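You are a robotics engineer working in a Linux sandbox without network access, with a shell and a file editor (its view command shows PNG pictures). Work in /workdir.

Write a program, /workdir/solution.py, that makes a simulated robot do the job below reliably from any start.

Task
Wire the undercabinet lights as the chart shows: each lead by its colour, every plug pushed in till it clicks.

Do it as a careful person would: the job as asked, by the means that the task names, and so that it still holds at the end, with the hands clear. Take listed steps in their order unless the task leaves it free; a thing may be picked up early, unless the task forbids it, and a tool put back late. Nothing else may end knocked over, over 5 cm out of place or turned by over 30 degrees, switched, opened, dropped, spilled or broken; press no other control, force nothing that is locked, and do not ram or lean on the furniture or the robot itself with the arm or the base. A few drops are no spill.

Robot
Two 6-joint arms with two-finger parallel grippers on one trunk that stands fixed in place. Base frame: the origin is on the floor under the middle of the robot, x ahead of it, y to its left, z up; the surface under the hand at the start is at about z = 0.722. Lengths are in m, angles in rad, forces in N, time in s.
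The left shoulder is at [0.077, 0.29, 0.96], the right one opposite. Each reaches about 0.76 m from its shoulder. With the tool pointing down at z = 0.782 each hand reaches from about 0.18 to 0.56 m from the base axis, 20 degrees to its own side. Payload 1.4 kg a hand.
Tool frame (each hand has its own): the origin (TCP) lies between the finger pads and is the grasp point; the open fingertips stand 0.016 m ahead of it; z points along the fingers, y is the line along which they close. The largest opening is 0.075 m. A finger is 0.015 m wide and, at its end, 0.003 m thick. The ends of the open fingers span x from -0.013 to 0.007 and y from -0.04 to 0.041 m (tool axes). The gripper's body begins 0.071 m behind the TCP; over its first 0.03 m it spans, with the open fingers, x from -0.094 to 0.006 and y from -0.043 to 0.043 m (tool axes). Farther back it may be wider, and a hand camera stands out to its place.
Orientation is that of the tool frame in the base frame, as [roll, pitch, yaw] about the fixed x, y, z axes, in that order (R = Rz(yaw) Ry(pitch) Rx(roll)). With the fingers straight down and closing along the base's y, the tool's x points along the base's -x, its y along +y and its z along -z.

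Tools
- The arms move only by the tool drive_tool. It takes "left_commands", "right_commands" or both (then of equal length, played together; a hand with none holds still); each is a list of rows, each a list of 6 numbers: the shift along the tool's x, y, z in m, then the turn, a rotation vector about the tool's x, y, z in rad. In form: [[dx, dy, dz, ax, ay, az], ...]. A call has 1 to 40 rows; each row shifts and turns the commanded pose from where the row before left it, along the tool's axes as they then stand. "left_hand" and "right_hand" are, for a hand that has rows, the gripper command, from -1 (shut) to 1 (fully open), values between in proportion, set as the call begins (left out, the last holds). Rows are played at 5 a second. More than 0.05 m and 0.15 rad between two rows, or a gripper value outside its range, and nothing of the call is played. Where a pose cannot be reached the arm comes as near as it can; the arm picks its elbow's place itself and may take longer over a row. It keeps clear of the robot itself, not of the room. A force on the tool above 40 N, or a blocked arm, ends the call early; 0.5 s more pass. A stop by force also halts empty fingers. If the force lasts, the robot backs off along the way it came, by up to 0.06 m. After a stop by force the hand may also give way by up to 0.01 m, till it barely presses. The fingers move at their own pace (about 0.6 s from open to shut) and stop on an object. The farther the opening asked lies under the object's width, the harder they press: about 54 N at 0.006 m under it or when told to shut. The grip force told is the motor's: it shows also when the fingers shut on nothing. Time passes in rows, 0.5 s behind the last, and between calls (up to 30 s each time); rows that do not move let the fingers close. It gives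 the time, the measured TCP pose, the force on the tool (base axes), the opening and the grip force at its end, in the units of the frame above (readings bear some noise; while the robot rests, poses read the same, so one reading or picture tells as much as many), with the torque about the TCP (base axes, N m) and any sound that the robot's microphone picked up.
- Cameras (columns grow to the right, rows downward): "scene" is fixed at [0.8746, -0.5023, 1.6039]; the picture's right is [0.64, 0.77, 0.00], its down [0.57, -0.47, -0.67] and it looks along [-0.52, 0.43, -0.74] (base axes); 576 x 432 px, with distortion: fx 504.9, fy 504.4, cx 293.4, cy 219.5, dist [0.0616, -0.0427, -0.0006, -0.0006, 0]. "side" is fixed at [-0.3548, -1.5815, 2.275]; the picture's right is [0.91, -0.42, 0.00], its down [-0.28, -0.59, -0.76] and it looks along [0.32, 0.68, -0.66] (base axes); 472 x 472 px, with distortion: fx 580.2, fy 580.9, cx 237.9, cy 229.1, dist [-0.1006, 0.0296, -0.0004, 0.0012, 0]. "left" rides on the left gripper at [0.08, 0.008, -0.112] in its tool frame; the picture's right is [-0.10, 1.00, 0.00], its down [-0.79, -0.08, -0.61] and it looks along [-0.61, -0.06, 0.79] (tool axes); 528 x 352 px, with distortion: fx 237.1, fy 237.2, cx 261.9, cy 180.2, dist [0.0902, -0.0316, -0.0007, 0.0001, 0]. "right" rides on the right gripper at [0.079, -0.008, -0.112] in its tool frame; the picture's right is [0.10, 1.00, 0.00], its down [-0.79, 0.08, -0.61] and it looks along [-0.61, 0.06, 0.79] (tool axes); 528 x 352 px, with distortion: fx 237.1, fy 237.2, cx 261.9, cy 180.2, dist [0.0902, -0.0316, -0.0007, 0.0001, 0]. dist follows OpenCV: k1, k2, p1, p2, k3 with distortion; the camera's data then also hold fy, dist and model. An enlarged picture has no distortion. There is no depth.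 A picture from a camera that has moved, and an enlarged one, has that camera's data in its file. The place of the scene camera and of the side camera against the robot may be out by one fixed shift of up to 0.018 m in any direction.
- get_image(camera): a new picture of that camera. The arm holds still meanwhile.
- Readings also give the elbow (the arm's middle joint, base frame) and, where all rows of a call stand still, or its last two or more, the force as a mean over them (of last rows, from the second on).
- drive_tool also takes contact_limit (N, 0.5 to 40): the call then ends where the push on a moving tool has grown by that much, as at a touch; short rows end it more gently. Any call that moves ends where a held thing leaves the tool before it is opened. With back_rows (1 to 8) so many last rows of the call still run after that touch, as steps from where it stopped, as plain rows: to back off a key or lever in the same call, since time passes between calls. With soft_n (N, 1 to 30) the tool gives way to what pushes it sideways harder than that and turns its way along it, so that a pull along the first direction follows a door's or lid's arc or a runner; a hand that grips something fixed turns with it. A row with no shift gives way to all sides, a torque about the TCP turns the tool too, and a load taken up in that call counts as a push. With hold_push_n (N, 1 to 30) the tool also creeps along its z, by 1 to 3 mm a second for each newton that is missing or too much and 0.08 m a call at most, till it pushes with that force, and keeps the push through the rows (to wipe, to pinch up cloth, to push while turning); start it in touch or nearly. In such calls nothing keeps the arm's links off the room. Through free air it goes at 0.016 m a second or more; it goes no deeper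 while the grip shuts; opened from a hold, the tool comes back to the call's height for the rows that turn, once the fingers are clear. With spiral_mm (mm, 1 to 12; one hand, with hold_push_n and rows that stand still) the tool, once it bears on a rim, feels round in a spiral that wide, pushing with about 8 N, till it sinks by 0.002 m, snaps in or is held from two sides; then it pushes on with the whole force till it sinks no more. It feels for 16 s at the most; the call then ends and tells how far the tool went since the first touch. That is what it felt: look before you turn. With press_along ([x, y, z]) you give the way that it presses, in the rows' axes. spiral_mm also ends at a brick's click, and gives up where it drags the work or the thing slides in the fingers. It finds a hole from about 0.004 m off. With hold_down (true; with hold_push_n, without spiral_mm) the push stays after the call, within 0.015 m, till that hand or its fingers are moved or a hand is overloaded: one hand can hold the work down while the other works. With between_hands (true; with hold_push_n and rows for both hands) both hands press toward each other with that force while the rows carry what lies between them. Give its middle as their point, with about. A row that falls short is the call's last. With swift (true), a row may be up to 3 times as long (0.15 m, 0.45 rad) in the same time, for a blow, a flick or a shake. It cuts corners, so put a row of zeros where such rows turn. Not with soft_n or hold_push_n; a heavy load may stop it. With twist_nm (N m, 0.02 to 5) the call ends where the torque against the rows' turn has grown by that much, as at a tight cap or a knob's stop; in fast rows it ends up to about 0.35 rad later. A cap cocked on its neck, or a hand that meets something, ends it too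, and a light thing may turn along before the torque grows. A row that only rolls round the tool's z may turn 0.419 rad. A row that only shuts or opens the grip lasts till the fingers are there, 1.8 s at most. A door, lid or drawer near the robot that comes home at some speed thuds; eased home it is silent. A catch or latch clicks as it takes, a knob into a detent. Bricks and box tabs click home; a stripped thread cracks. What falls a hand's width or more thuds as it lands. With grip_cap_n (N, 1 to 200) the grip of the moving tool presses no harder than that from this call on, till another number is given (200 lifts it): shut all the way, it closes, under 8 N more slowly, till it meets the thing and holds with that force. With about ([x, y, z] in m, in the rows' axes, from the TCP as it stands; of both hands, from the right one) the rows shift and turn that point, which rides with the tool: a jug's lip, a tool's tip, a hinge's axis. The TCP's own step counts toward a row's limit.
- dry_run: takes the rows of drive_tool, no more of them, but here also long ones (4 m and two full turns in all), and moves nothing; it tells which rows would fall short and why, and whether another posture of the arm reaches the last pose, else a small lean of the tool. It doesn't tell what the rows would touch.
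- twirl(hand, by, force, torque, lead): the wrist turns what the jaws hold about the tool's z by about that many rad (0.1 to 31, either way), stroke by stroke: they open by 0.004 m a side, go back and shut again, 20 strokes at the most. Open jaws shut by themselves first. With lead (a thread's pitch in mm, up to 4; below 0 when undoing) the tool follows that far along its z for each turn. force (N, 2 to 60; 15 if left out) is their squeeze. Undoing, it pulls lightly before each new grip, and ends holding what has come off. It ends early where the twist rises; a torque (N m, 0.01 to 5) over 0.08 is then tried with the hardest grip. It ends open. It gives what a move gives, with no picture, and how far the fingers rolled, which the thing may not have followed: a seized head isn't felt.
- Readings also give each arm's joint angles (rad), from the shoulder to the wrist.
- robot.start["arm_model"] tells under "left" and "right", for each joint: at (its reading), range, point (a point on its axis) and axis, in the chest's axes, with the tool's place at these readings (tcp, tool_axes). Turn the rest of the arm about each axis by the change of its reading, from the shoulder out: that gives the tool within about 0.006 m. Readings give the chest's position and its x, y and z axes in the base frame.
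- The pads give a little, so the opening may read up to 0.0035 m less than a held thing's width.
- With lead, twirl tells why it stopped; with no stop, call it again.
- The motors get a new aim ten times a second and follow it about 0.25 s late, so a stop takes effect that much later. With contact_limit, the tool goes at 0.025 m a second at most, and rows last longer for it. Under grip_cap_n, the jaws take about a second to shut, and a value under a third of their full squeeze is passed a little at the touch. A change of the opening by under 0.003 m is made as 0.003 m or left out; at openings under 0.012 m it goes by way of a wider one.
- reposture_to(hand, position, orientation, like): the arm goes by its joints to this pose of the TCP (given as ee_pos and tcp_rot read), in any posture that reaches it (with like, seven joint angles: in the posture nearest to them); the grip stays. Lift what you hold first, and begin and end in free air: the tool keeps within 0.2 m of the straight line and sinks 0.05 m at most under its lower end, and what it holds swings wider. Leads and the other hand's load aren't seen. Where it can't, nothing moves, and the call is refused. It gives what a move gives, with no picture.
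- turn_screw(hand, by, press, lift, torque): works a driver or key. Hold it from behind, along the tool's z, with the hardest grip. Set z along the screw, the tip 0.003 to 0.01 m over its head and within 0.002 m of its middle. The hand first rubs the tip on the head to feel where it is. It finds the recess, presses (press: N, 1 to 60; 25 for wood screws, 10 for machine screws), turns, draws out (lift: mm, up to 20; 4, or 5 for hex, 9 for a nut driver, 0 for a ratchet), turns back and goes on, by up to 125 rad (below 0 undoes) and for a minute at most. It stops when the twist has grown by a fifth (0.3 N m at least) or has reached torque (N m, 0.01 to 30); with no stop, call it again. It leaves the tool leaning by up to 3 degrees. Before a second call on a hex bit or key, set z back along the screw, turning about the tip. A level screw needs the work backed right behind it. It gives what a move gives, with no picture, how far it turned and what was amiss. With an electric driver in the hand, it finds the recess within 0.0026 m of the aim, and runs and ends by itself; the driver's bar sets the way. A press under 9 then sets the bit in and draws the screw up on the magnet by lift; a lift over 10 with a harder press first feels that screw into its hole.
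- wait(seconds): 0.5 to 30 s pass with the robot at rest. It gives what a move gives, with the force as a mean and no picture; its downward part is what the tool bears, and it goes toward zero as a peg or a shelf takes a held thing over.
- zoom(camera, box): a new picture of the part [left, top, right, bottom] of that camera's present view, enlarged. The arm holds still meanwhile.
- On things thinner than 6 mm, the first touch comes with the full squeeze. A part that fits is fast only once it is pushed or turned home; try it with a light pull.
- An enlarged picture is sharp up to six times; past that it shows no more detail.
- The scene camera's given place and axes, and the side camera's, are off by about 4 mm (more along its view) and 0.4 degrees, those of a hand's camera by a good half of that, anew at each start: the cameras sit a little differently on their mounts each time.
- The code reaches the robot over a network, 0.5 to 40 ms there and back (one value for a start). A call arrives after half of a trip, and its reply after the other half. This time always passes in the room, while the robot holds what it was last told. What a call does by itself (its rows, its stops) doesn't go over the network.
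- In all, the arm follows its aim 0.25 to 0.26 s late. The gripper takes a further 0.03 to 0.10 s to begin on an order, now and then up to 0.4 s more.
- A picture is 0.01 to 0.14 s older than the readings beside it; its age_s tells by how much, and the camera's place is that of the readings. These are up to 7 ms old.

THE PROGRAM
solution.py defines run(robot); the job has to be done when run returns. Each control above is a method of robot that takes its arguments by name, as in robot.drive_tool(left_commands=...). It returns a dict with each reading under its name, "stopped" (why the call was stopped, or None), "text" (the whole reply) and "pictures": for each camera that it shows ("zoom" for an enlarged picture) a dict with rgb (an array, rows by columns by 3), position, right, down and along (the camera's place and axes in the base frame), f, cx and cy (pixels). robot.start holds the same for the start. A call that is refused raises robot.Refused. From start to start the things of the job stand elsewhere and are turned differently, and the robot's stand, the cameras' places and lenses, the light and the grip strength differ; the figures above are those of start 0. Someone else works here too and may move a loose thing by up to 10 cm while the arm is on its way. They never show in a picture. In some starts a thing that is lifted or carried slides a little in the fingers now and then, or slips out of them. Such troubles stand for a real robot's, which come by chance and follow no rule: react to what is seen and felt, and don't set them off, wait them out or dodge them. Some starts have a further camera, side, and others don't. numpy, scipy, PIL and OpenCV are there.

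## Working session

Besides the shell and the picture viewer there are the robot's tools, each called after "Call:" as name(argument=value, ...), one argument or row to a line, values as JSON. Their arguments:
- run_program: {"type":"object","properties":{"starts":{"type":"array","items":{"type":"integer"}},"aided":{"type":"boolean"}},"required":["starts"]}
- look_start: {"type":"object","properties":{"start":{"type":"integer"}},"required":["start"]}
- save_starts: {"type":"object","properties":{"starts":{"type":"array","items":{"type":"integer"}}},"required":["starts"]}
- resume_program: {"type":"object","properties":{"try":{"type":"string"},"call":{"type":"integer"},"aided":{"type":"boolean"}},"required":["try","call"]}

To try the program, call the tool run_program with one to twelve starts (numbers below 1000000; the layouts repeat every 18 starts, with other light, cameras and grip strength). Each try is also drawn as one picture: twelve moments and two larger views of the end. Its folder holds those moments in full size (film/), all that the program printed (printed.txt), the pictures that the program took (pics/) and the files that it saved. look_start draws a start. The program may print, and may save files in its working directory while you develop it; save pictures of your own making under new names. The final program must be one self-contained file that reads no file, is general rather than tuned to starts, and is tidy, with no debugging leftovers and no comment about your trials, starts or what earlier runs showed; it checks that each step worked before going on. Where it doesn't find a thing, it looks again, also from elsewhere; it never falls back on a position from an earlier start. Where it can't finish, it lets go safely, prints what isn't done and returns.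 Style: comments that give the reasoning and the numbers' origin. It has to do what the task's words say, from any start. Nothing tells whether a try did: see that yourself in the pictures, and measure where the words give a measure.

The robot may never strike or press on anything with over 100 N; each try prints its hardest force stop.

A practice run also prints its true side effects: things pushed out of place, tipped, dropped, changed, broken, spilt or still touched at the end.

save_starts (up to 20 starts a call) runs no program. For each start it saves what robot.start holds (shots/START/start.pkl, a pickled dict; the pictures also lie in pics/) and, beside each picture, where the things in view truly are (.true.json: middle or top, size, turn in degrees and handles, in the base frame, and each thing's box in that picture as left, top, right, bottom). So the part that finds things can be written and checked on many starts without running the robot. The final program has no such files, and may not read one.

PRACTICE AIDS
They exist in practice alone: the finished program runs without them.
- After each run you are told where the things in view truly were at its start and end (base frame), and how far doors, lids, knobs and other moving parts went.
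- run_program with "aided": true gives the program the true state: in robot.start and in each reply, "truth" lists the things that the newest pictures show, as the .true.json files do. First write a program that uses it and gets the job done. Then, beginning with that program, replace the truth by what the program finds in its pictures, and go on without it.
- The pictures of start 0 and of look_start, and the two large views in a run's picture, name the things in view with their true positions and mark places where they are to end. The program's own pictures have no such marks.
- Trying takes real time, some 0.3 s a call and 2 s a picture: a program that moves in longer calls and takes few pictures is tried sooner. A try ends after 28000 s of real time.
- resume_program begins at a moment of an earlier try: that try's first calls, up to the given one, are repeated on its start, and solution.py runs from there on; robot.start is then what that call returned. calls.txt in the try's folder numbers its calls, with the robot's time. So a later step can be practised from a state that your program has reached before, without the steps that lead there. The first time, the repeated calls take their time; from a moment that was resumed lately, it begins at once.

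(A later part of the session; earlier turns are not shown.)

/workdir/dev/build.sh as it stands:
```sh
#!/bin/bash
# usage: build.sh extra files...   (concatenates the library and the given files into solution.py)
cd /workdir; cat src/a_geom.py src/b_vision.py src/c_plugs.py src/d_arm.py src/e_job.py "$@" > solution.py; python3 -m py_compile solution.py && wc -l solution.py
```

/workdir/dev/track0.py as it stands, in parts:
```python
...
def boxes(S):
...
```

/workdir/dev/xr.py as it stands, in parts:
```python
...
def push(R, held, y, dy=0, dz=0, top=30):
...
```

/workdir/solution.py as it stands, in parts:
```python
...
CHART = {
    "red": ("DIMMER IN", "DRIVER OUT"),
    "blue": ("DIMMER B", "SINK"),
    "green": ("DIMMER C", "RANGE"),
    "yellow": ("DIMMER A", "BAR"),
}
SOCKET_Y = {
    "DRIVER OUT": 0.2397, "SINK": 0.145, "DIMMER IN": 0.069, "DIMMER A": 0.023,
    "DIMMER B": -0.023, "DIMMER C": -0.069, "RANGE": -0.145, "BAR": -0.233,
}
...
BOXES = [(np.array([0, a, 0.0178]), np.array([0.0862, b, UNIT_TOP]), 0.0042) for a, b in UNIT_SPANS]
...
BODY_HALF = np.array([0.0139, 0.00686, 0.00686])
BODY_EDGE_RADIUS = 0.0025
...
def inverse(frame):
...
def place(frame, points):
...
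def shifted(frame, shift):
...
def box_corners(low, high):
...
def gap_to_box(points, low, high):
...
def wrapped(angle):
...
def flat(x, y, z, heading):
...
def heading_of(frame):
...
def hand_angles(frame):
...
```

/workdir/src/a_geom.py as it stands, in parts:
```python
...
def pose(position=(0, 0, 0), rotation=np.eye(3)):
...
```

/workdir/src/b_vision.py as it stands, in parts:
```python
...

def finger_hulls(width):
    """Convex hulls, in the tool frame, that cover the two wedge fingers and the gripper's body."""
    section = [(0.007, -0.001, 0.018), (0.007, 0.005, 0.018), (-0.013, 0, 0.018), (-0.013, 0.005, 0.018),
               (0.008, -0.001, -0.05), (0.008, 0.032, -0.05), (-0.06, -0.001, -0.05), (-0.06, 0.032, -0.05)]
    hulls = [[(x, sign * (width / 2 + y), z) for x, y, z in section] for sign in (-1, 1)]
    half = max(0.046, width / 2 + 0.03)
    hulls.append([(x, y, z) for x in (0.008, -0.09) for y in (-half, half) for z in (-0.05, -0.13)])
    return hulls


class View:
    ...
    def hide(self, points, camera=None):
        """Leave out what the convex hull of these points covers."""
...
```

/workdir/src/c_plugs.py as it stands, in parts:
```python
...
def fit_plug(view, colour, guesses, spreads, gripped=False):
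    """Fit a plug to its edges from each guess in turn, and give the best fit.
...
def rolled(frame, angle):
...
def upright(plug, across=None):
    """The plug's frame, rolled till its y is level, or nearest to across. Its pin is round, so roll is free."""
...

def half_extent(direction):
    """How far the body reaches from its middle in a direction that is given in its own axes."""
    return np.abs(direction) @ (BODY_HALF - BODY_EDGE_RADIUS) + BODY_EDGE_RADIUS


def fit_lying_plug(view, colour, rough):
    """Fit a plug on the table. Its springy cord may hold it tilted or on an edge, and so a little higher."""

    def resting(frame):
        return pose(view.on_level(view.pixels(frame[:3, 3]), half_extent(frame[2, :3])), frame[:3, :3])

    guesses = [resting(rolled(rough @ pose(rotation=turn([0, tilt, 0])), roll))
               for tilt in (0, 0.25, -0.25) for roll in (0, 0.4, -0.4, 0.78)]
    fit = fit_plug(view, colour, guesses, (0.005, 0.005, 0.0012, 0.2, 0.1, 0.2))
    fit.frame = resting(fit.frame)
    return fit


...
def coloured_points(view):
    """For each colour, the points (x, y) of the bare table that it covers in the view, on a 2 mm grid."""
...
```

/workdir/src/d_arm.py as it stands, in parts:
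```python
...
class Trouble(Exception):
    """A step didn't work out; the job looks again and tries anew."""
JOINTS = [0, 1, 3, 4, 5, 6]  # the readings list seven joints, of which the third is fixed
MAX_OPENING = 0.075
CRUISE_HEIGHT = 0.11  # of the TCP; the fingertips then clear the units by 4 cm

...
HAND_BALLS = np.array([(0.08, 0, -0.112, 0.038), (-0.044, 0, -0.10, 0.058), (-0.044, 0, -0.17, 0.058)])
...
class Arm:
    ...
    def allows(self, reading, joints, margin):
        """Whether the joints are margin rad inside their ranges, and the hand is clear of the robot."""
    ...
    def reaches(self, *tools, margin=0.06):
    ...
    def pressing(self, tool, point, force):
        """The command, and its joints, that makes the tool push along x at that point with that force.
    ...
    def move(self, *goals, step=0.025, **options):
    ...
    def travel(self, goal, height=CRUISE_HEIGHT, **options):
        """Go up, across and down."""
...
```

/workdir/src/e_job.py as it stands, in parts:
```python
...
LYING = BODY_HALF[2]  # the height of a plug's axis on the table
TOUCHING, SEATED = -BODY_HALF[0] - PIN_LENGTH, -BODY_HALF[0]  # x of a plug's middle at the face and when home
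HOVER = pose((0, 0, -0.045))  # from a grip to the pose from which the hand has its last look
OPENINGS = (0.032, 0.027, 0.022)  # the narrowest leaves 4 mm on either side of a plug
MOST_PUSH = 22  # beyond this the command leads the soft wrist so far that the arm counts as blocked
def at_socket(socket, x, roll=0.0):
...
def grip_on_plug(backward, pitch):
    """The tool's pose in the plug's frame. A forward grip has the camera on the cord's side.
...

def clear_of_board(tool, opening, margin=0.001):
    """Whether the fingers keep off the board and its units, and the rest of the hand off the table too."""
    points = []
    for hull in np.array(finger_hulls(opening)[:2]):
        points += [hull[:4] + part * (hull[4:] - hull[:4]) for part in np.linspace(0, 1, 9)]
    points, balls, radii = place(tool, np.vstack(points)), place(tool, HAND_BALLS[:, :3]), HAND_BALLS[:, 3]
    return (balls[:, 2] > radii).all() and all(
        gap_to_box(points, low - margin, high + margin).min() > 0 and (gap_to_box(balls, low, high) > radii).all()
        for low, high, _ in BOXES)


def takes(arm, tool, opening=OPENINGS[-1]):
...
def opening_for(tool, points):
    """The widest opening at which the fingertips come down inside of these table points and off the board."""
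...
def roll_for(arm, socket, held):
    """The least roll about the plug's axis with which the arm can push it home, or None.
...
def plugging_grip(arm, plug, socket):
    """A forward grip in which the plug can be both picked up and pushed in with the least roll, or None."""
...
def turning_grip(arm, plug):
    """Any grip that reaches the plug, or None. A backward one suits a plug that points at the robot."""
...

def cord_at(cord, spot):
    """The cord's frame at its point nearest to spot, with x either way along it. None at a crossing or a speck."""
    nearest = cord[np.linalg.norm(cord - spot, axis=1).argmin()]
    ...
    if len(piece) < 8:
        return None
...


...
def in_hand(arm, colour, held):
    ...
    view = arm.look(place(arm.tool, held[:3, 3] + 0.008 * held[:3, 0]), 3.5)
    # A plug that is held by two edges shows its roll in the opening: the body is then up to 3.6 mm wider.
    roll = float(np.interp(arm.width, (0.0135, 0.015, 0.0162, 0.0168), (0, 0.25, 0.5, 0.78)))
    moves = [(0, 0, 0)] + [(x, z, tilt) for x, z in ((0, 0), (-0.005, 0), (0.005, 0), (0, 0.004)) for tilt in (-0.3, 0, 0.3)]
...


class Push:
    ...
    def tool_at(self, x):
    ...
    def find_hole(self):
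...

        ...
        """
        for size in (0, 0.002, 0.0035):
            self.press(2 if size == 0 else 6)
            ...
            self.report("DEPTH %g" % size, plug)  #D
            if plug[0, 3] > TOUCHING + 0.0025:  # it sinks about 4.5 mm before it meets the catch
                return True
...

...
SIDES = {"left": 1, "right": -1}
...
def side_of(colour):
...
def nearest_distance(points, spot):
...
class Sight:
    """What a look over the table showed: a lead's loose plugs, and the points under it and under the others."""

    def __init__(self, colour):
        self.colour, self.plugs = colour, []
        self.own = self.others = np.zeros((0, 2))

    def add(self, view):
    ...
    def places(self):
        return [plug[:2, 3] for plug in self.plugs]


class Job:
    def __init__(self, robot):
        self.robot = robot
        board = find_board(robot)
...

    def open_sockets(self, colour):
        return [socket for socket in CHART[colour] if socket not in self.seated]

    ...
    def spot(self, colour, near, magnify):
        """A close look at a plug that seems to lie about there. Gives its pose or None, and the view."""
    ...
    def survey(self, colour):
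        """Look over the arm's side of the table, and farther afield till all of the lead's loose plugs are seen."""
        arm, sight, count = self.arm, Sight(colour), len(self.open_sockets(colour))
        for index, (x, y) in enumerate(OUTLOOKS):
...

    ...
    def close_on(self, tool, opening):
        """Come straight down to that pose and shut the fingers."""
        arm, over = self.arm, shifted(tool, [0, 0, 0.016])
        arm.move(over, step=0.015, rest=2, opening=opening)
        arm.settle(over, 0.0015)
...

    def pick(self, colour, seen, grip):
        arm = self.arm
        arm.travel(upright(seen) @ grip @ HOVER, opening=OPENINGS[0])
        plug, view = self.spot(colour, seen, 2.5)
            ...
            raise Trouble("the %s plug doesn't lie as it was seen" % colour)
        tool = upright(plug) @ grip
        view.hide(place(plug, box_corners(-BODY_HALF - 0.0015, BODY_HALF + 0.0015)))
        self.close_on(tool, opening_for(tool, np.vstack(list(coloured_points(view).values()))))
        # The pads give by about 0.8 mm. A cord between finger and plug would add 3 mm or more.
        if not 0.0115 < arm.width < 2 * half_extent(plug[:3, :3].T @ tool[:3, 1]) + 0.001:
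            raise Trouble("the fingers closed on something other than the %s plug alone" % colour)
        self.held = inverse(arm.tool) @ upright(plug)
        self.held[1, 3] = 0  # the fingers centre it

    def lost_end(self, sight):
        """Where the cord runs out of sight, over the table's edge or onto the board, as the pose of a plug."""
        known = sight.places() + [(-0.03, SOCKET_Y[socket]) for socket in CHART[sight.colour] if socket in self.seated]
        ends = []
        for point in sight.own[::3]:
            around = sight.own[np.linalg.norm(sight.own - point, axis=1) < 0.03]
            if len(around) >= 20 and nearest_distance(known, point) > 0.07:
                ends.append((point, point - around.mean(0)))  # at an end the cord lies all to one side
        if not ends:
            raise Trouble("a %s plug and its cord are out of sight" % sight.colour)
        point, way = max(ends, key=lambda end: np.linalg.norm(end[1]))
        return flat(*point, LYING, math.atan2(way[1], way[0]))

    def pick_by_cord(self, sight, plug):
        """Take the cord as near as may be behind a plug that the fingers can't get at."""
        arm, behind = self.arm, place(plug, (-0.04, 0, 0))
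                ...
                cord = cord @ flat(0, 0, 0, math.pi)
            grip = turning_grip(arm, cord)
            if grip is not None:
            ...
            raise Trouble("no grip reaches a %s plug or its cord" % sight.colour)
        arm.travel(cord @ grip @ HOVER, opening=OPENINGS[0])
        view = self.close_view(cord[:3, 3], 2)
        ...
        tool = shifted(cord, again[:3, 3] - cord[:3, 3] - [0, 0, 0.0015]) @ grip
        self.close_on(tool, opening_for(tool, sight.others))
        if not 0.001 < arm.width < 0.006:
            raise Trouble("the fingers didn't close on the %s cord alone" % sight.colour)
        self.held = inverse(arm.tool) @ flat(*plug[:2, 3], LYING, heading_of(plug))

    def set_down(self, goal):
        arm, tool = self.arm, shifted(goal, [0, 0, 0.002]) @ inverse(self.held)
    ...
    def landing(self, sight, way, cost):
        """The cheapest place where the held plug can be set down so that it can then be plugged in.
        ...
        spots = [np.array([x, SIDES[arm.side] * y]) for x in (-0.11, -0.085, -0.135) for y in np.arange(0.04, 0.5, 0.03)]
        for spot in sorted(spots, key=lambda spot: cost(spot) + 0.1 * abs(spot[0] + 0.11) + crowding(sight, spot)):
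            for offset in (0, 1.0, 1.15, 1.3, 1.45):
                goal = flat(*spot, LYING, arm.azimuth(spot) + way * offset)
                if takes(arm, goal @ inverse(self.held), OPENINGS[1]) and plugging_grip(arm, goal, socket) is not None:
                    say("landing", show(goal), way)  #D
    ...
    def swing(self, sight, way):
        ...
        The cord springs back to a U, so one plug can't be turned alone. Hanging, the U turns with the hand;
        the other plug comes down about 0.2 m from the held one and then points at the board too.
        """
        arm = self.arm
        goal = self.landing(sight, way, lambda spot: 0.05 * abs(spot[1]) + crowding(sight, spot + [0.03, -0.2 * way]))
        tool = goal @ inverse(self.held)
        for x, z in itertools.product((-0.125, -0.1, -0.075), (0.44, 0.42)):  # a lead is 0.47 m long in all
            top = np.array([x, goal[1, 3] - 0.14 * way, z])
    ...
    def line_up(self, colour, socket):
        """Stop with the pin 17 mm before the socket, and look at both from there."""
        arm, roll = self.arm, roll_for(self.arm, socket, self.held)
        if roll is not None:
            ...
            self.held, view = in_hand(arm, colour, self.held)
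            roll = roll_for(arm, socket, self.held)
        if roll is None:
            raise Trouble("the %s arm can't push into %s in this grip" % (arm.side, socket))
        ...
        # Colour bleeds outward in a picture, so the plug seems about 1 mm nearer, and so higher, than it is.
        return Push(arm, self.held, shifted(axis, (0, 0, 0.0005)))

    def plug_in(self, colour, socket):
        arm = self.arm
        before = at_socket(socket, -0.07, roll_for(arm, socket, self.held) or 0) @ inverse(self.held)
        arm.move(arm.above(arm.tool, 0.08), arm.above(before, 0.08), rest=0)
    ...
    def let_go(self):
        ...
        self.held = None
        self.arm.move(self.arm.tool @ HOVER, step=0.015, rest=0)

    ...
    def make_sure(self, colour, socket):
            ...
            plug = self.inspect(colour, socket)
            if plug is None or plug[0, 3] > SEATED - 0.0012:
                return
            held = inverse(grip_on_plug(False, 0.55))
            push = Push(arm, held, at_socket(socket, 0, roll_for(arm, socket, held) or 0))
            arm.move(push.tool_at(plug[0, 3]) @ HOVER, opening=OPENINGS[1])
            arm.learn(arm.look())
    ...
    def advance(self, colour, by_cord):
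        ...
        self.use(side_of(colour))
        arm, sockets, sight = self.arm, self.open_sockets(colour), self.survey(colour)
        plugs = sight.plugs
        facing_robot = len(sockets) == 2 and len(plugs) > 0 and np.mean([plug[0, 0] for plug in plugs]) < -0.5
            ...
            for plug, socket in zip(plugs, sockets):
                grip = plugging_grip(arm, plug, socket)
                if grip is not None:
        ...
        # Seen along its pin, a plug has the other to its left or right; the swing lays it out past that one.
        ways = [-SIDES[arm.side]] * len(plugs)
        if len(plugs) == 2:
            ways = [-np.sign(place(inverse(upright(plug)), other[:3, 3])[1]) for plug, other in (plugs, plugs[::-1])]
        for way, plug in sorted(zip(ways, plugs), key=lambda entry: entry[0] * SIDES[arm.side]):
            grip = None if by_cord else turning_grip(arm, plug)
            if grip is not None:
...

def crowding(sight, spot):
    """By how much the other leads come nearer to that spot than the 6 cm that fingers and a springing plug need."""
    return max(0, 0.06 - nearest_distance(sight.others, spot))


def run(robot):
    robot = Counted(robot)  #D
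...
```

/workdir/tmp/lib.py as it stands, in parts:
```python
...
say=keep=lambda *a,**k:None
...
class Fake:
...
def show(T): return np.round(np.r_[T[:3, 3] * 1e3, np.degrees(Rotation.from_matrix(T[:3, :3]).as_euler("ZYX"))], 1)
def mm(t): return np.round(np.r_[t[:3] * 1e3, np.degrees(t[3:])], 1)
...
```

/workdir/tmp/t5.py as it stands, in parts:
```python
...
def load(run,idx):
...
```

```bash
cd /workdir && cp src/e_job.py dev/e_job_v2.py && python3 - <<'EOF'
import re
def sub(path, old, new, count=1):
    s = open(path).read()
    assert s.count(old) >= 1, (path, old)
    if count == 1: assert s.count(old) == 1, (path, old, s.count(old))
    open(path, 'w').write(s.replace(old, new))

# --- sharp box for resting, second pass
sub('src/c_plugs.py', '''def half_extent(direction):
    """How far the body reaches from its middle in a direction that is given in its own axes."""
    return np.abs(direction) @ (BODY_HALF - BODY_EDGE_RADIUS) + BODY_EDGE_RADIUS


''', '''def edge_roll(plug):
    """By how much the plug is rolled off the nearest of its four flat sides."""
    return wrapped(4 * math.atan2(plug[2, 1], plug[2, 2])) / 4


''')
sub('src/c_plugs.py', '''half_extent(frame[2, :3])), frame[:3, :3])''', '''np.abs(frame[2, :3]) @ BODY_HALF), frame[:3, :3])''')
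sub('src/c_plugs.py', '''    fit = fit_plug(view, colour, guesses, (0.005, 0.005, 0.0012, 0.2, 0.1, 0.2))
    fit.frame = resting(fit.frame)
    return fit
''', '''    for _ in range(2):  # the second pass is no longer held back by the rough guess
        fit = fit_plug(view, colour, guesses, (0.005, 0.005, 0.0012, 0.2, 0.1, 0.2))
        fit.frame = resting(fit.frame)
        guesses = [fit.frame]
    return fit
''')

s = open('src/e_job.py').read()
a = s.index('def clear_of_board'); b = s.index('def cord_at')
s = s[:a] + '''def clear_of(boxes, tool, opening, margin):
    """Whether the fingers, with the gap between them, keep off the boxes, and the rest of the hand off the table too."""
    part, along, across = np.meshgrid(np.linspace(0, 1, 9), np.linspace(0, 1, 7), np.linspace(-1, 1, 9))
    front, back, thickness, z = np.moveaxis(FINGER_END + part[..., None] * (FINGER_ROOT - FINGER_END), -1, 0)
    points = place(tool, np.stack([front + along * (back - front), across * (opening / 2 + thickness), z], -1))
    balls, radii = place(tool, HAND_BALLS[:, :3]), HAND_BALLS[:, 3]
    return (balls[:, 2] > radii).all() and all(
        gap_to_box(points, low - margin, high + margin).min() > 0 and (gap_to_box(balls, low, high) > radii).all()
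        for low, high, *_ in boxes)


class Grips:
    """Chooses how an arm takes a plug. seated names the sockets that have their plug."""

    def __init__(self, arm, seated):
        self.arm = arm
        # A plug that is in, with its boot and the stiff start of its cord, bars the way to the table under it.
        self.boxes = BOXES + [(np.array([-0.05, SOCKET_Y[socket] - 0.008, 0]), np.array([0, SOCKET_Y[socket] + 0.008, 0.043]))
                              for socket in seated]

    def possible(self, tool, opening=OPENINGS[-1]):
        return clear_of(self.boxes, tool, opening, 0.001) and self.arm.reaches(tool, tool @ HOVER)

    def opening(self, tool, points):
        """The widest opening at which the fingertips come down inside of these table points and off the boxes."""
        tips = place(tool, (0, 0, 0.016))
        local = place(inverse(flat(*tips, hand_angles(tool)[0])), np.c_[points, np.zeros(len(points))])
        room = np.abs(local[np.abs(local[:, 0]) < 0.011, 1]).min(initial=1)
        return next((opening for opening in OPENINGS
                     if opening / 2 + 0.005 < room and clear_of(self.boxes, tool, opening, 0.001)), OPENINGS[-1])

    def rolls(self, socket, held):
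        """The rolls about the plug's axis with which the arm can push it home, as (awkwardness, roll), the best first.

        Rolling the wrist toward the shoulder stretches the reach across the robot's middle. It also bends the
        elbow, which is worth it: within 0.8 rad of straight, a millimetre of reach takes a wide swing of it.
        """
        arm, options = self.arm, []
        for roll in -SIDES[arm.side] * np.array([0, 0.15, 0.3, 0.45]):
            gate, home = (at_socket(socket, x, roll) @ inverse(held) for x in (-0.06, SEATED))
            pressed, joints = arm.pressing(home, place(home, held[:3, 3]), MOST_PUSH)
            # The fingers' hulls are about 2 mm too large at the front.
            if arm.reaches(gate, home, margin=0.1) and arm.allows(pressed, joints, 0.03) and clear_of(BOXES, home, 0.013, -0.002):
                options.append((abs(roll) + max(0, 0.8 - joints[ELBOW]), roll))
                if joints[ELBOW] > 0.8:
                    break
        return sorted(options)

    def roll(self, socket, held):
        options = self.rolls(socket, held)
        return options[0][1] if options else None

    def for_plugging(self, plug, socket):
        """The forward grip in which the plug can be picked up and then pushed in most easily, or None."""
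        options = []
        for pitch in (0.45, 0.55, 0.37, 0.62):
            grip = grip_on_plug(False, pitch)
            if self.possible(upright(plug) @ grip):
                options += [(awkwardness + 0.01 * len(options), pitch) for awkwardness, _ in self.rolls(socket, inverse(grip))[:1]]
            if options and min(options)[0] < 0.05:
                break
        return grip_on_plug(False, min(options)[1]) if options else None

    def for_turning(self, plug):
        """Any grip that reaches the plug, or None. A backward one suits a plug that points at the robot."""
        for backward in (True, False):
            for pitch in (-0.15, 0, -0.3, 0.15, 0.3, -0.45, 0.45, 0.6):
                grip = grip_on_plug(backward, pitch)
                if self.possible(upright(plug) @ grip):
                    return grip
        return None


''' + s[b:]
open('src/e_job.py', 'w').write(s)

sub('src/b_vision.py', '''def finger_hulls(width):
    """Convex hulls, in the tool frame, that cover the two wedge fingers and the gripper's body."""
    section = [(0.007, -0.001, 0.018), (0.007, 0.005, 0.018), (-0.013, 0, 0.018), (-0.013, 0.005, 0.018),
               (0.008, -0.001, -0.05), (0.008, 0.032, -0.05), (-0.06, -0.001, -0.05), (-0.06, 0.032, -0.05)]
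    hulls = [[(x, sign * (width / 2 + y), z) for x, y, z in section] for sign in (-1, 1)]
''', '''# A finger is a wedge. Its sections at both ends, in the tool frame: front x, back x, thickness, z.
FINGER_END, FINGER_ROOT = np.array([(0.007, -0.013, 0.005, 0.018), (0.008, -0.06, 0.032, -0.05)])


def finger_hulls(width):
    """Convex hulls, in the tool frame, that cover the two fingers and the gripper's body."""
    hulls = [[(x, sign * (width / 2 + y), z) for front, back, thickness, z in (FINGER_END, FINGER_ROOT)
              for x in (front, back) for y in (-0.001, thickness)] for sign in (-1, 1)]
''')
sub('src/d_arm.py', '''MAX_OPENING = 0.075
''', '''ELBOW = 2  # among the six that move; it reads 0 when straight
MAX_OPENING = 0.075
''')
J = 'src/e_job.py'
sub(J, '''the body is then up to 3.6 mm wider.
    roll = float(np.interp(arm.width, (0.0135, 0.015, 0.0162, 0.0168), (0, 0.25, 0.5, 0.78)))''',
'''14 mm (cos + sin), less the pads' 1.1 mm.
    roll = float(np.interp(arm.width, (0.0135, 0.0172, 0.018, 0.0187), (0, 0.4, 0.52, 0.78)))''')
sub(J, 'for size in (0, 0.002, 0.0035):', 'for size in (0, 0.0035, 0.005):')
sub(J, 'if plug[0, 3] > TOUCHING + 0.0025:', 'if plug[0, 3] > TOUCHING + 0.002:')
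sub(J, 'shifted(axis, (0, 0, 0.0005))', 'shifted(axis, (0, 0, 0.0009))')
sub(J, '''    def open_sockets(self, colour):''', '''    @property
    def grips(self):
        return Grips(self.arm, self.seated)

    def open_sockets(self, colour):''')
sub(J, '''    def __init__(self, colour):
        self.colour, self.plugs = colour, []
        self.own = self.others = np.zeros((0, 2))
''', '''    def __init__(self, colour, seated):
        self.colour, self.plugs, self.own = colour, [], np.zeros((0, 2))
        self.others = np.reshape([(x, SOCKET_Y[socket]) for socket in seated for x in (-0.02, -0.035, -0.05)], (-1, 2))
''')
sub(J, 'Sight(colour), len', 'Sight(colour, self.seated), len')
sub(J, '''        """Come straight down to that pose and shut the fingers."""
        arm, over = self.arm, shifted(tool, [0, 0, 0.016])
''', '''        """Come down to that pose along the fingers' faces, but no lower than the table, and shut them."""
        up = np.array([0, 0, 1]) - tool[2, 1] * tool[:3, 1]
        tips = place(tool, [(x, y * (opening / 2 + 0.003), 0.016) for x in (0.006, -0.007) for y in (-1, 1)])
        tool = shifted(tool, up * max(0, -0.0005 - tips[:, 2].min()))
        arm, over = self.arm, shifted(tool, 0.016 * up)
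''')
sub(J, '''        tool = upright(plug) @ grip
        view.hide(place(plug, box_corners(-BODY_HALF - 0.0015, BODY_HALF + 0.0015)))
        self.close_on(tool, opening_for(tool, np.vstack(list(coloured_points(view).values()))))
        # The pads give by about 0.8 mm. A cord between finger and plug would add 3 mm or more.
        if not 0.0115 < arm.width < 2 * half_extent(plug[:3, :3].T @ tool[:3, 1]) + 0.001:
            raise Trouble("the fingers closed on something other than the %s plug alone" % colour)
        self.held = inverse(arm.tool) @ upright(plug)
        self.held[1, 3] = 0  # the fingers centre it
''', '''        view.hide(place(plug, box_corners(-BODY_HALF - 0.0015, BODY_HALF + 0.0015)))
        # The cord's twist may hold a plug on an edge. The fingers press it flat from 0.3 rad off; for the rest
        # the hand rolls with it.
        roll = np.sign(edge_roll(plug)) * np.clip(1.5 * (abs(edge_roll(plug)) - 0.15), 0, 0.5)
        say("edge roll", round(edge_roll(plug), 2), round(roll, 2))  #D
        plug = upright(plug)
        plug = next((rolled(plug, part * roll) for part in (1, 0.6) if self.grips.possible(rolled(plug, part * roll) @ grip)), plug)
        opening = self.grips.opening(plug @ grip, np.vstack(list(coloured_points(view).values())))
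        self.close_on(plug @ grip, min(opening, OPENINGS[1]) if abs(roll) > 0.2 else opening)
        # The opening reads 13 mm on the flat sides and 17 to 19 mm on two edges. A cord beside the plug adds 2 mm.
        if not (0.0115 < arm.width < 0.0142 or 0.0165 < arm.width < 0.0195):
            raise Trouble("the fingers closed on something other than the %s plug alone" % colour)
        self.held = inverse(arm.tool) @ plug
        self.held[1, 3] = 0  # the fingers centre it
        self.draw_clear()

    def draw_clear(self):
        """Draw the held plug out from under those in the sockets, which it would hook on its way up."""
        x, y, _ = place(self.arm.tool, self.held[:3, 3])
        goal = shifted(self.arm.tool, (-0.08 - x, 0, 0.004))
        if x > -0.08 and any(abs(y - SOCKET_Y[socket]) < 0.04 for socket in self.seated) and self.arm.reaches(goal):
            self.arm.move(goal, step=0.01, rest=0)
''')
sub(J, 'grip = turning_grip(arm, cord)', 'grip = self.grips.for_turning(cord)')
sub(J, 'self.close_on(tool, opening_for(tool, sight.others))', 'self.close_on(tool, self.grips.opening(tool, sight.others))')
sub(J, '''        self.held = inverse(arm.tool) @ flat(*plug[:2, 3], LYING, heading_of(plug))
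''', '''        self.held = inverse(arm.tool) @ flat(*plug[:2, 3], LYING, heading_of(plug))
        self.draw_clear()
''')
sub(J, 'if takes(arm, goal @ inverse(self.held), OPENINGS[1]) and plugging_grip(arm, goal, socket) is not None:',
       'if self.grips.possible(goal @ inverse(self.held), OPENINGS[1]) and self.grips.for_plugging(goal, socket) is not None:')
sub(J, '''the other plug comes down about 0.2 m from the held one and then points at the board too.''',
       '''the other plug comes down 0.13 to 0.2 m from the held one and then points at the board too.''')
sub(J, '''        goal = self.landing(sight, way, lambda spot: 0.05 * abs(spot[1]) + crowding(sight, spot + [0.03, -0.2 * way]))
''', '''        goal = self.landing(sight, way, lambda spot: 0.05 * abs(spot[1]) + np.mean(
            [sight.crowding((-0.06, spot[1] - apart * way)) for apart in (0.13, 0.165, 0.2)]))
''')
sub(J, 'itertools.product((-0.125, -0.1, -0.075), (0.44, 0.42))', 'itertools.product((-0.14, -0.125, -0.1, -0.075), (0.44, 0.42))')
sub(J, '+ crowding(sight, spot)):', '+ sight.crowding(spot)):')
sub(J, '''def crowding(sight, spot):
    """By how much the other leads come nearer to that spot than the 6 cm that fingers and a springing plug need."""
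    return max(0, 0.06 - nearest_distance(sight.others, spot))


''', '')
sub(J, '''        return [plug[:2, 3] for plug in self.plugs]
''', '''        return [plug[:2, 3] for plug in self.plugs]

    def crowding(self, spot):
        """By how much the other leads come nearer to that spot than the 6 cm that fingers and a springing plug need."""
        return max(0, 0.06 - nearest_distance(self.others, spot))
''')
sub(J, 'arm, roll = self.arm, roll_for(self.arm, socket, self.held)', 'arm, roll = self.arm, self.grips.roll(socket, self.held)')
sub(J, '''            roll = roll_for(arm, socket, self.held)
''', '''            rolls = [option[1] for option in self.grips.rolls(socket, self.held)]
            roll = roll if roll in rolls else next(iter(rolls), None)
''')
sub(J, 'roll_for(arm, socket, self.held) or 0', 'self.grips.roll(socket, self.held) or 0')
sub(J, 'roll_for(arm, socket, held) or 0', 'self.grips.roll(socket, held) or 0')
sub(J, 'plug[0, 3] > SEATED - 0.0012:', 'plug[0, 3] > SEATED - 0.0003:')
sub(J, 'grip = plugging_grip(arm, plug, socket)', 'grip = self.grips.for_plugging(plug, socket)')
sub(J, 'grip = None if by_cord else turning_grip(arm, plug)', 'grip = None if by_cord else self.grips.for_turning(plug)')
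sub(J, '''        arm, sockets, sight = self.arm, self.open_sockets(colour), self.survey(colour)
''', '''        sockets, sight = self.open_sockets(colour), self.survey(colour)
''')
sub(J, '''        ways = [-SIDES[arm.side]] * len(plugs)''', '''        outward = SIDES[self.arm.side]
        ways = [-outward] * len(plugs)''')
sub(J, 'entry[0] * SIDES[arm.side]', 'entry[0] * outward')
EOF
grep -n "roll_for\|takes(\|opening_for\|turning_grip\|plugging_grip\|half_extent\|clear_of_board" src/*.py; dev/build.sh dev/dbg.py; python3 -m pyflakes solution.py 2>&1 | head
cat > tmp/t19.py <<'EOF'
exec(open('tmp/lib.py').read())
exec(open('src/e_job.py').read())
boards=pickle.load(open('tmp/boards18.pkl','rb'))
for n in range(18):
    out=[]
    for c,ss in CHART.items():
        side=side_of(c); arm=Arm(Fake(n),side,boards[n]); G=Grips(arm,set())
        for s in ss:
            plug=flat(-0.09,SIDES[side]*0.15,LYING,0)
            t=time.time(); g=G.for_plugging(plug,s)
            if g is None: out.append(s+':None'); continue
            a,r=G.rolls(s,inverse(g))[0]
            p=hand_angles(g)[1]
            if a>0.01 or abs(p-0.45)>0.01: out.append('%s p%.2f r%.2f a%.2f'%(s,p,r,a))
    print(n,show(boards[n])[[0,1,3]],out)
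EOF
python3 tmp/t19.py
```

```text
1666 solution.py
python3.13: No module named pyflakes
0 [424.4  -1.5   2. ] ['DIMMER IN:None', 'DRIVER OUT:None', 'DIMMER B:None', 'SINK:None', 'DIMMER C:None', 'RANGE:None', 'DIMMER A:None', 'BAR:None']
1 [474.  104.4   0. ] ['DIMMER A p0.62 r0.00 a0.00']
2 [432.4   3.8  -2.5] ['DIMMER IN p0.37 r-0.00 a0.00', 'DRIVER OUT p0.37 r-0.00 a0.00', 'DIMMER B p0.37 r-0.00 a0.00', 'SINK p0.37 r-0.00 a0.00', 'DIMMER C:None', 'RANGE:None', 'DIMMER A:None', 'BAR:None']
3 [434.8 100.2   1.1] ['DIMMER IN p0.37 r-0.00 a0.00', 'DRIVER OUT p0.37 r-0.00 a0.00', 'DIMMER B p0.37 r-0.00 a0.00', 'SINK p0.37 r-0.00 a0.00', 'DIMMER C p0.37 r0.00 a0.00', 'RANGE p0.37 r0.00 a0.00', 'DIMMER A p0.37 r0.00 a0.08', 'BAR p0.37 r0.00 a0.00']
4 [539.9 100.5   0.4] ['DIMMER A p0.62 r0.15 a0.20']
5 [481.2 -93.5   0. ] ['DIMMER B p0.55 r-0.00 a0.00']
6 [535.1  88.    1.3] ['DIMMER A p0.62 r0.15 a0.15']
7 [474.3 -93.4  -0.1] ['DIMMER B p0.55 r-0.00 a0.00']
8 [431.2   3.4   2.3] ['DIMMER IN:None', 'DRIVER OUT:None', 'DIMMER B:None', 'SINK:None', 'DIMMER C p0.37 r0.00 a0.00', 'RANGE p0.37 r0.00 a0.00', 'DIMMER A p0.37 r0.00 a0.00', 'BAR p0.37 r0.00 a0.00']
9 [479.   46.2   0. ] []
10 [426.  113.1   0.1] ['DIMMER IN:None', 'DRIVER OUT:None', 'DIMMER B:None', 'SINK:None', 'DIMMER C:None', 'RANGE:None', 'DIMMER A:None', 'BAR:None']
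11 [430.8  93.   -0.1] ['DIMMER IN p0.37 r-0.00 a0.00', 'DRIVER OUT p0.37 r-0.00 a0.00', 'DIMMER B p0.37 r-0.00 a0.00', 'SINK p0.37 r-0.00 a0.00', 'DIMMER C:None', 'RANGE:None', 'DIMMER A:None', 'BAR:None']
12 [429.1   1.   -1.3] ['DIMMER IN p0.37 r-0.00 a0.00', 'DRIVER OUT p0.37 r-0.00 a0.00', 'DIMMER B p0.37 r-0.00 a0.00', 'SINK p0.37 r-0.00 a0.00', 'DIMMER C:None', 'RANGE:None', 'DIMMER A:None', 'BAR:None']
13 [424.8  12.2   0.2] ['DIMMER IN:None', 'DRIVER OUT:None', 'DIMMER B:None', 'SINK:None', 'DIMMER C:None', 'RANGE:None', 'DIMMER A:None', 'BAR:None']
14 [430.8  63.   -0. ] ['DIMMER IN:None', 'DRIVER OUT:None', 'DIMMER B:None', 'SINK:None', 'DIMMER C:None', 'RANGE:None', 'DIMMER A:None', 'BAR:None']
15 [428.8 -46.5  -2. ] ['DIMMER IN p0.37 r-0.00 a0.00', 'DRIVER OUT p0.37 r-0.00 a0.00', 'DIMMER B p0.37 r-0.00 a0.00', 'SINK p0.37 r-0.00 a0.00', 'DIMMER C:None', 'RANGE:None', 'DIMMER A:None', 'BAR:None']
16 [432.  -52.7   0.2] ['DIMMER IN p0.37 r-0.00 a0.00', 'DRIVER OUT p0.37 r-0.00 a0.00', 'DIMMER B p0.37 r-0.00 a0.00', 'SINK p0.37 r-0.00 a0.00', 'DIMMER C p0.37 r0.00 a0.00', 'RANGE p0.37 r0.00 a0.00', 'DIMMER A p0.37 r0.00 a0.00', 'BAR p0.37 r0.00 a0.00']
17 [ 540.  -100.5   -0.1] ['DIMMER B p0.62 r-0.15 a0.21']
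```

```bash
cd /workdir && cat > tmp/sub.py <<'EOF'
def sub(path, old, new, count=1):
    s = open(path).read()
    assert s.count(old) >= 1, (path, old)
    if count == 1: assert s.count(old) == 1, (path, old, s.count(old))
    open(path, 'w').write(s.replace(old, new))
A,B,C,D,J=['/workdir/src/%s.py'%n for n in ('a_geom','b_vision','c_plugs','d_arm','e_job')]
EOF
python3 - <<'EOF'
exec(open('tmp/sub.py').read())
sub(J, '''HOVER = pose((0, 0, -0.045))  # from a grip to the pose from which the hand has its last look
''', '''HOVER = 0.045  # how far from a grip the hand stops for its last look
''')
sub(J, '''    def possible(self, tool, opening=OPENINGS[-1]):
        return clear_of(self.boxes, tool, opening, 0.001) and self.arm.reaches(tool, tool @ HOVER)
''', '''    def hover(self, tool):
        """The pose before and after a grip: back along the fingers, or straight up where the robot is in the way."""
        back = tool @ pose((0, 0, -HOVER))
        return back if self.arm.reaches(back) else shifted(tool, (0, 0, HOVER))

    def possible(self, tool, opening=OPENINGS[-1]):
        return clear_of(self.boxes, tool, opening, 0.001) and self.arm.reaches(tool) and self.arm.reaches(self.hover(tool))
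''')
sub(J, 'arm.travel(upright(seen) @ grip @ HOVER, ', 'arm.travel(self.grips.hover(upright(seen) @ grip), ')
sub(J, 'arm.travel(cord @ grip @ HOVER, ', 'arm.travel(self.grips.hover(cord @ grip), ')
sub(J, 'self.arm.move(self.arm.tool @ HOVER, ', 'self.arm.move(self.grips.hover(self.arm.tool), ')
sub(J, 'arm.move(push.tool_at(plug[0, 3]) @ HOVER, ', 'arm.move(self.grips.hover(push.tool_at(plug[0, 3])), ')
EOF
grep -n HOVER src/*.py; dev/build.sh dev/dbg.py; python3 tmp/t19.py
```

```text
src/e_job.py:9:HOVER = 0.045  # how far from a grip the hand stops for its last look
src/e_job.py:52:        back = tool @ pose((0, 0, -HOVER))
src/e_job.py:53:        return back if self.arm.reaches(back) else shifted(tool, (0, 0, HOVER))
1671 solution.py
0 [424.4  -1.5   2. ] ['DIMMER IN p0.37 r-0.00 a0.00', 'DRIVER OUT p0.37 r-0.00 a0.00', 'DIMMER B p0.37 r-0.00 a0.00', 'SINK p0.37 r-0.00 a0.00']
1 [474.  104.4   0. ] ['DIMMER A p0.62 r0.00 a0.00']
2 [432.4   3.8  -2.5] []
3 [434.8 100.2   1.1] []
4 [539.9 100.5   0.4] ['DIMMER A p0.62 r0.15 a0.20']
5 [481.2 -93.5   0. ] ['DIMMER B p0.55 r-0.00 a0.00']
6 [535.1  88.    1.3] ['DIMMER A p0.62 r0.15 a0.15']
7 [474.3 -93.4  -0.1] ['DIMMER B p0.55 r-0.00 a0.00']
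8 [431.2   3.4   2.3] []
9 [479.   46.2   0. ] []
10 [426.  113.1   0.1] []
11 [430.8  93.   -0.1] []
12 [429.1   1.   -1.3] []
13 [424.8  12.2   0.2] []
14 [430.8  63.   -0. ] []
15 [428.8 -46.5  -2. ] []
16 [432.  -52.7   0.2] []
17 [ 540.  -100.5   -0.1] ['DIMMER B p0.62 r-0.15 a0.21']
```

Call:
run_program(
  starts=[3,4,5,6],
  aided=true,
)

```text
start 3: the program ran to its end; ended at 778 s after 619 calls; force stops 0; side effects: none; picture: runs/017_start3/film.png
truly, at the start (base frame, m): red lead middle [0.408, 0.5, 0.725]; red plug middle [0.302, 0.578, 0.729], turned -117.0 degrees; red plug middle [0.283, 0.54, 0.729], turned -117.0 degrees; blue lead middle [0.412, 0.251, 0.749]; blue plug middle [0.38, 0.374, 0.729], turned -121.0 degrees; blue plug middle [0.358, 0.338, 0.729], turned -121.0 degrees; green lead middle [0.423, -0.199, 0.725]; green plug middle [0.293, -0.166, 0.729], turned -86.0 degrees; green plug middle [0.296, -0.208, 0.729], turned -86.0 degrees; yellow lead middle [0.554, -0.299, 0.725]; yellow plug middle [0.423, -0.286, 0.729], turned -86.0 degrees; yellow plug middle [0.426, -0.328, 0.729], turned -86.0 degrees
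truly, at the end (base frame, m): red lead middle [0.294, 0.26, 0.738]; red plug middle [0.416, 0.172, 0.758], turned 90.0 degrees; red plug middle [0.416, 0.343, 0.758], turned 90.0 degrees; blue lead middle [0.321, 0.162, 0.734]; blue plug middle [0.416, 0.08, 0.758], turned 90.0 degrees; blue plug middle [0.416, 0.248, 0.758], turned -61.0 degrees; green lead middle [0.296, 0.028, 0.735]; green plug middle [0.416, -0.042, 0.758], turned 90.0 degrees; green plug middle [0.416, 0.034, 0.758], turned 90.0 degrees; yellow lead middle [0.305, 0.001, 0.739]; yellow plug middle [0.416, -0.13, 0.758], turned 90.0 degrees; yellow plug middle [0.416, 0.126, 0.758], turned 90.0 degrees
Trying anew: the blue plug doesn't lie as it was seen
Trying anew: the blue plug doesn't lie as it was seen
Trying anew: the blue plug doesn't lie as it was seen
All eight plugs are in.

start 4: the program ran to its end; ended at 634 s after 515 calls; force stops 0; side effects: none; picture: runs/017_start4/film.png
truly, at the start (base frame, m): red lead middle [0.602, 0.621, 0.725]; red plug middle [0.47, 0.62, 0.729], turned -80.0 degrees; red plug middle [0.477, 0.578, 0.729], turned -80.0 degrees; blue lead middle [0.444, 0.504, 0.725]; blue plug middle [0.325, 0.447, 0.729], turned -55.0 degrees; blue plug middle [0.349, 0.412, 0.729], turned -55.0 degrees; green lead middle [0.445, -0.127, 0.725]; green plug middle [0.338, -0.082, 0.729], turned -52.0 degrees; green plug middle [0.364, -0.115, 0.729], turned -52.0 degrees; yellow lead middle [0.534, -0.322, 0.725]; yellow plug middle [0.412, -0.273, 0.729], turned -103.0 degrees; yellow plug middle [0.402, -0.313, 0.729], turned -103.0 degrees
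truly, at the end (base frame, m): red lead middle [0.393, 0.252, 0.738]; red plug middle [0.516, 0.172, 0.758], turned 90.0 degrees; red plug middle [0.516, 0.343, 0.758], turned 90.0 degrees; blue lead middle [0.395, 0.153, 0.737]; blue plug middle [0.516, 0.08, 0.758], turned 51.0 degrees; blue plug middle [0.516, 0.248, 0.758], turned 90.0 degrees; green lead middle [0.424, 0.061, 0.737]; green plug middle [0.516, -0.042, 0.758], turned 90.0 degrees; green plug middle [0.516, 0.034, 0.758], turned 90.0 degrees; yellow lead middle [0.405, 0.0, 0.739]; yellow plug middle [0.516, -0.13, 0.758], turned 90.0 degrees; yellow plug middle [0.516, 0.126, 0.758], turned 91.0 degrees
All eight plugs are in.

start 5: the program ran to its end; ended at 910 s after 678 calls; force stops 0; side effects: none; picture: runs/017_start5/film.png
truly, at the start (base frame, m): red lead middle [0.56, 0.331, 0.725]; red plug middle [0.439, 0.382, 0.729], turned -104.0 degrees; red plug middle [0.429, 0.342, 0.729], turned -104.0 degrees; blue lead middle [0.392, 0.195, 0.725]; blue plug middle [0.267, 0.153, 0.729], turned -62.0 degrees; blue plug middle [0.287, 0.116, 0.729], turned -62.0 degrees; green lead middle [0.394, -0.466, 0.725]; green plug middle [0.296, -0.378, 0.729], turned -123.0 degrees; green plug middle [0.273, -0.413, 0.729], turned -123.0 degrees; yellow lead middle [0.398, -0.437, 0.727]; yellow plug middle [0.28, -0.488, 0.729], turned -57.0 degrees; yellow plug middle [0.303, -0.523, 0.729], turned -57.0 degrees
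truly, at the end (base frame, m): red lead middle [0.344, 0.053, 0.737]; red plug middle [0.466, -0.028, 0.758], turned 90.0 degrees; red plug middle [0.466, 0.143, 0.758], turned 90.0 degrees; blue lead middle [0.345, -0.042, 0.735]; blue plug middle [0.466, -0.12, 0.758], turned 90.0 degrees; blue plug middle [0.466, 0.048, 0.758], turned 90.0 degrees; green lead middle [0.358, -0.769, 0.652]; green plug middle [0.358, -0.8, 0.446], turned 92.0 degrees; green plug middle [0.377, -0.6, 0.73], turned 74.0 degrees; yellow lead middle [0.354, -0.197, 0.738]; yellow plug middle [0.466, -0.074, 0.758], turned -90.0 degrees; yellow plug middle [0.466, -0.33, 0.758], turned -90.0 degrees
Not done: green in DIMMER C, green in RANGE

start 6: the program ran to its end; ended at 687 s after 566 calls; force stops 1, the hardest at 40 N; side effects: none; picture: runs/017_start6/film.png
truly, at the start (base frame, m): red lead middle [0.643, 0.51, 0.725]; red plug middle [0.521, 0.56, 0.729], turned -103.0 degrees; red plug middle [0.512, 0.52, 0.729], turned -103.0 degrees; blue lead middle [0.5, 0.391, 0.726]; blue plug middle [0.451, 0.35, 0.729], turned -120.0 degrees; blue plug middle [0.43, 0.313, 0.729], turned -120.0 degrees; green lead middle [0.55, -0.205, 0.725]; green plug middle [0.419, -0.185, 0.729], turned -89.0 degrees; green plug middle [0.42, -0.227, 0.729], turned -89.0 degrees; yellow lead middle [0.532, -0.369, 0.725]; yellow plug middle [0.405, -0.337, 0.729], turned -95.0 degrees; yellow plug middle [0.401, -0.379, 0.729], turned -95.0 degrees
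truly, at the end (base frame, m): red lead middle [0.394, 0.255, 0.736]; red plug middle [0.516, 0.172, 0.758], turned 90.0 degrees; red plug middle [0.516, 0.343, 0.758], turned 90.0 degrees; blue lead middle [0.413, 0.121, 0.738]; blue plug middle [0.516, 0.08, 0.758], turned 90.0 degrees; blue plug middle [0.516, 0.248, 0.758], turned 90.0 degrees; green lead middle [0.39, 0.002, 0.735]; green plug middle [0.516, -0.042, 0.758], turned 90.0 degrees; green plug middle [0.516, 0.034, 0.758], turned 90.0 degrees; yellow lead middle [0.405, 0.001, 0.738]; yellow plug middle [0.516, -0.13, 0.758], turned 90.0 degrees; yellow plug middle [0.516, 0.125, 0.758], turned 91.0 degrees
All eight plugs are in.
```

```bash
cd /workdir; for s in 5; do r=runs/017_start$s; echo == $r; grep -v "^\[[0-9]*\] \(learn \|push\|spot\|gate2\|touch\|hole\|rub\)" $r/log.txt | cut -c1-250 | sed -n '/SURVEY green/,$p'; done
```

```text
== runs/017_start5
[266] SURVEY green [-182.7 -279.     7.2  146.4   -0.8   -1.3] [-205.6 -313.7    7.5  145.9   -2.    -0.9] truth [-185. -284.    7. -123.   90.] [-208. -319.    7. -123.   90.]
[268] edge roll -0.01 -0.0
[275] closed 0.0131 [-0.7 -0.2  0.4 -0.  -0.1 -0.2] [0.4 2.1 2.4] 0.032
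[275] landing [-110.  -460.     6.9   18.1    0.     0. ] 1.0
[278] hang [-136.8 -597.9  415.4 -166.4  -15.4   39.5] [-158. -706.  -25.  -77.    9.] [-137. -612.  409.  104.   94.]
[302] SURVEY green [ -96.4 -483.7    7.6  100.4   -0.2    6.1] truth [-186. -694. -245.   67.    2.] [-100. -489.    8.   10.   90.]
[304] edge roll 0.09 0.0
[313] closed 0.0132 [ 0.7  0.1  0.7 -0.1 -0.1 -0.1] [0.2 0.4 6.1] 0.022
[313] landing [-110.  -340.     6.9   34.     0.     0. ] 1
[337] SURVEY green [-117.3 -464.9    7.8   85.9    3.4    1.2] truth [-135. -696. -251.   89.    2.] [-120. -470.    8.   86.   87.]
[339] edge roll -0.02 -0.0
[343] closed 0.0132 [ 0.5  1.6  0.6  0.7 -0.3 -0.3] [-4.9  3.9  4.9] 0.022
[343] landing [-110.  -340.     6.9   34.     0.     0. ] 1.0
[367] SURVEY green [-111.9 -473.     7.9   83.9    3.9    1.2] truth [-124. -698. -259.   91.    2.] [-115. -478.    8.   84.   87.]
[369] edge roll -0.01 -0.0
[372] closed 0.0131 [ 1.4  0.9  1.5  0.6 -0.4  0. ] [ 3.1 -5.7  2.2] 0.022
[372] landing [-110.  -340.     6.9   34.     0.     0. ] 1.0
[396] SURVEY green [-103.3 -482.3    7.9   79.2    3.9    1.2] truth [-116. -702. -265.   92.    2.] [-107. -487.    8.   80.   87.]
[398] edge roll 0.01 0.0
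[402] closed 0.0131 [-0.3  0.7 -1.1  0.2 -0.3  0.1] [ 3.1 -5.   1.8] 0.032
[402] landing [-110.  -340.     6.9   34.     0.     0. ] 1.0
[426] SURVEY green [-102.5 -488.     7.7   79.2    2.8    1.2] truth [-117. -704. -269.   91.    2.] [-106. -493.    8.   79.   87.]
[428] edge roll 0.01 0.0
[431] closed 0.0131 [ 0.3  0.4  0.9 -0.1 -0.2 -0.2] [-4.5  5.   2.8] 0.032
[431] landing [-110.  -370.     6.9   29.5    0.     0. ] 1.0
[455] SURVEY green [-107.1 -490.     7.9   75.1    3.7    1.1] truth [-120. -704. -270.   93.    2.] [-110. -495.    8.   75.   87.]
[457] edge roll -0.01 -0.0
[464] closed 0.013 [ 0.2  1.5  0.5  0.1  0.1 -0.1] [-3.2  2.5  2.3] 0.032
[464] landing [-110.  -370.     6.9   29.5    0.     0. ] 1.0
[488] SURVEY green [ -95.8 -497.6    7.9   71.3    3.9    1.3] truth [-117. -706. -274.   91.    2.] [ -99. -503.    8.   71.   86.]
[490] edge roll -0.04 -0.0
[496] closed 0.0132 [-0.9  1.2 -0.   0.2  0.1 -0.1] [-1.1  1.1  0.7] 0.032
[496] landing [-110.  -370.     6.9   29.5    0.     0. ] 1.0
[520] SURVEY green [-109.2 -495.1    8.3   71.8    5.7    0.8] truth [-122. -705. -273.   93.    2.] [-112. -500.    8.   72.   86.]
[522] edge roll -0.01 -0.0
[529] closed 0.0132 [-1.1  1.9 -0.3  0.4 -0.1  0.1] [ 3.2 -4.6  2.1] 0.032
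[529] landing [-110.  -370.     6.9   29.5    0.     0. ] 1.0
[553] SURVEY yellow [-176.4 -458.1    8.   127.6   -3.    -3.4] truth [-170. -440.    7.   36.   88.] [-179. -463.    8.   38.   93.]
[555] edge roll 0.03 0.0
[561] closed 0.013 [ 0.9 -0.1 -0.5  0.  -0.1 -0.4] [ 1.1 -0.2  3.2] 0.022
[561] landing [-110.  -100.     6.9   76.1    0.     0. ] 1
[564] hang [-144.1 -238.9  435.  -105.1   -5.6   41.9] [-135. -244.  429.  -15.   88.] [ -57. -270.   21.  161.   27.]
[577] SURVEY yellow [-112.4  -97.3    8.6   60.5    6.5    1.8] [ -67.1 -252.     7.9   -3.    -2.8    2.7] truth [-114. -101.    9.  -30.   83.] [ -68. -256.    7.  -94.   90.]
[579] edge roll -0.02 -0.0
[584] closed 0.013 [ 0.5 -1.1 -0.7 -0.2 -0.3 -0.2] [-0.8  0.   4.5] 0.022
[591] inhand [ 1.5  0.1 -0.5  0.1  0.3 -0. ] 58 0.67 0.013
[601] DEPTH 0 [-20.8  -0.1   0.2  -0.4  -0.2   0.1] [-6.5  1.5  3.9] 
[608] SEATED DIMMER A [-16.1  -0.6   0.2  -0.7   0.2   0.3] [-0.  -0.6  4.3] 
[613] INSPECT DIMMER A [ 0.4  0.4  0.1 -6.4 -0.7 -0.4] 0.65 hole 0.0 truth [-15.  19.  36. -90.  90.] [ -70. -253.    7. -145.   90.]
[620] SURVEY yellow [ -68.5 -249.3    7.4  -55.1   -0.8   -2.4] truth [-15.  19.  36. -90.  90.] [ -70. -253.    7. -145.   90.]
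[622] edge roll -0.03 -0.0
[627] closed 0.0131 [ 0.1 -0.5  0.  -0.1  0.1  0.2] [-4.3 -1.4  1.6] 0.032
[634] inhand [-0.8  0.3  1.8 -0.2  0.1 -0.3] 61 0.71 0.013
[644] DEPTH 0 [-18.3  -0.1  -0.3  -0.2  -0.   -0.3] [-16.6   1.6   2.8] 
[652] SEATED BAR [-14.2   0.   -0.5  -0.1   0.1  -0.2] [ 1.8 -0.6 -2.4] 
[657] INSPECT BAR [ 0.5  0.9  0.   6.9 -0.6  0.5] 0.69 hole 0.0 truth [-15.  19.  36. -90.  90.] [ -15. -237.   36.  -90.   90.]
[660] INSPECT DIMMER A [ 0.5  0.3  0.1 -6.  -0.9 -0.1] 0.61 hole 0.0 truth [-15.  19.  36. -90.  90.] [ -15. -237.   36.  -90.   90.]
[663] INSPECT BAR [ 0.5  0.6  0.1 -5.  -0.5 -0.7] 0.69 hole 0.0 truth [-15.  19.  36. -90.  90.] [ -15. -237.   36.  -90.   90.]
[667] INSPECT DIMMER IN [ 0.8  0.2  0.   6.1 -1.2  0.1] 0.62 hole 0.0 truth [-15.  65.  36.  90.  90.] [-15. 236.  36.  90.  89.]
[670] INSPECT DRIVER OUT [ 0.9  0.3  0.   9.8 -0.8  0.1] 0.64 hole 0.0 truth [-15.  65.  36.  90.  90.] [-15. 236.  36.  90.  89.]
[673] INSPECT DIMMER B [ 0.6  0.3  0.1  4.2 -1.2 -0.2] 0.67 hole 0.0 truth [-15. -27.  36.  90.  90.] [-15. 141.  36.  90.  91.]
[676] INSPECT SINK [ 0.4 -0.   0.1  4.7 -1.6  0.3] 0.69 hole 0.0 truth [-15. -27.  36.  90.  90.] [-15. 141.  36.  90.  91.]
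[677] END ['green in DIMMER C', 'green in RANGE'] [677]
```

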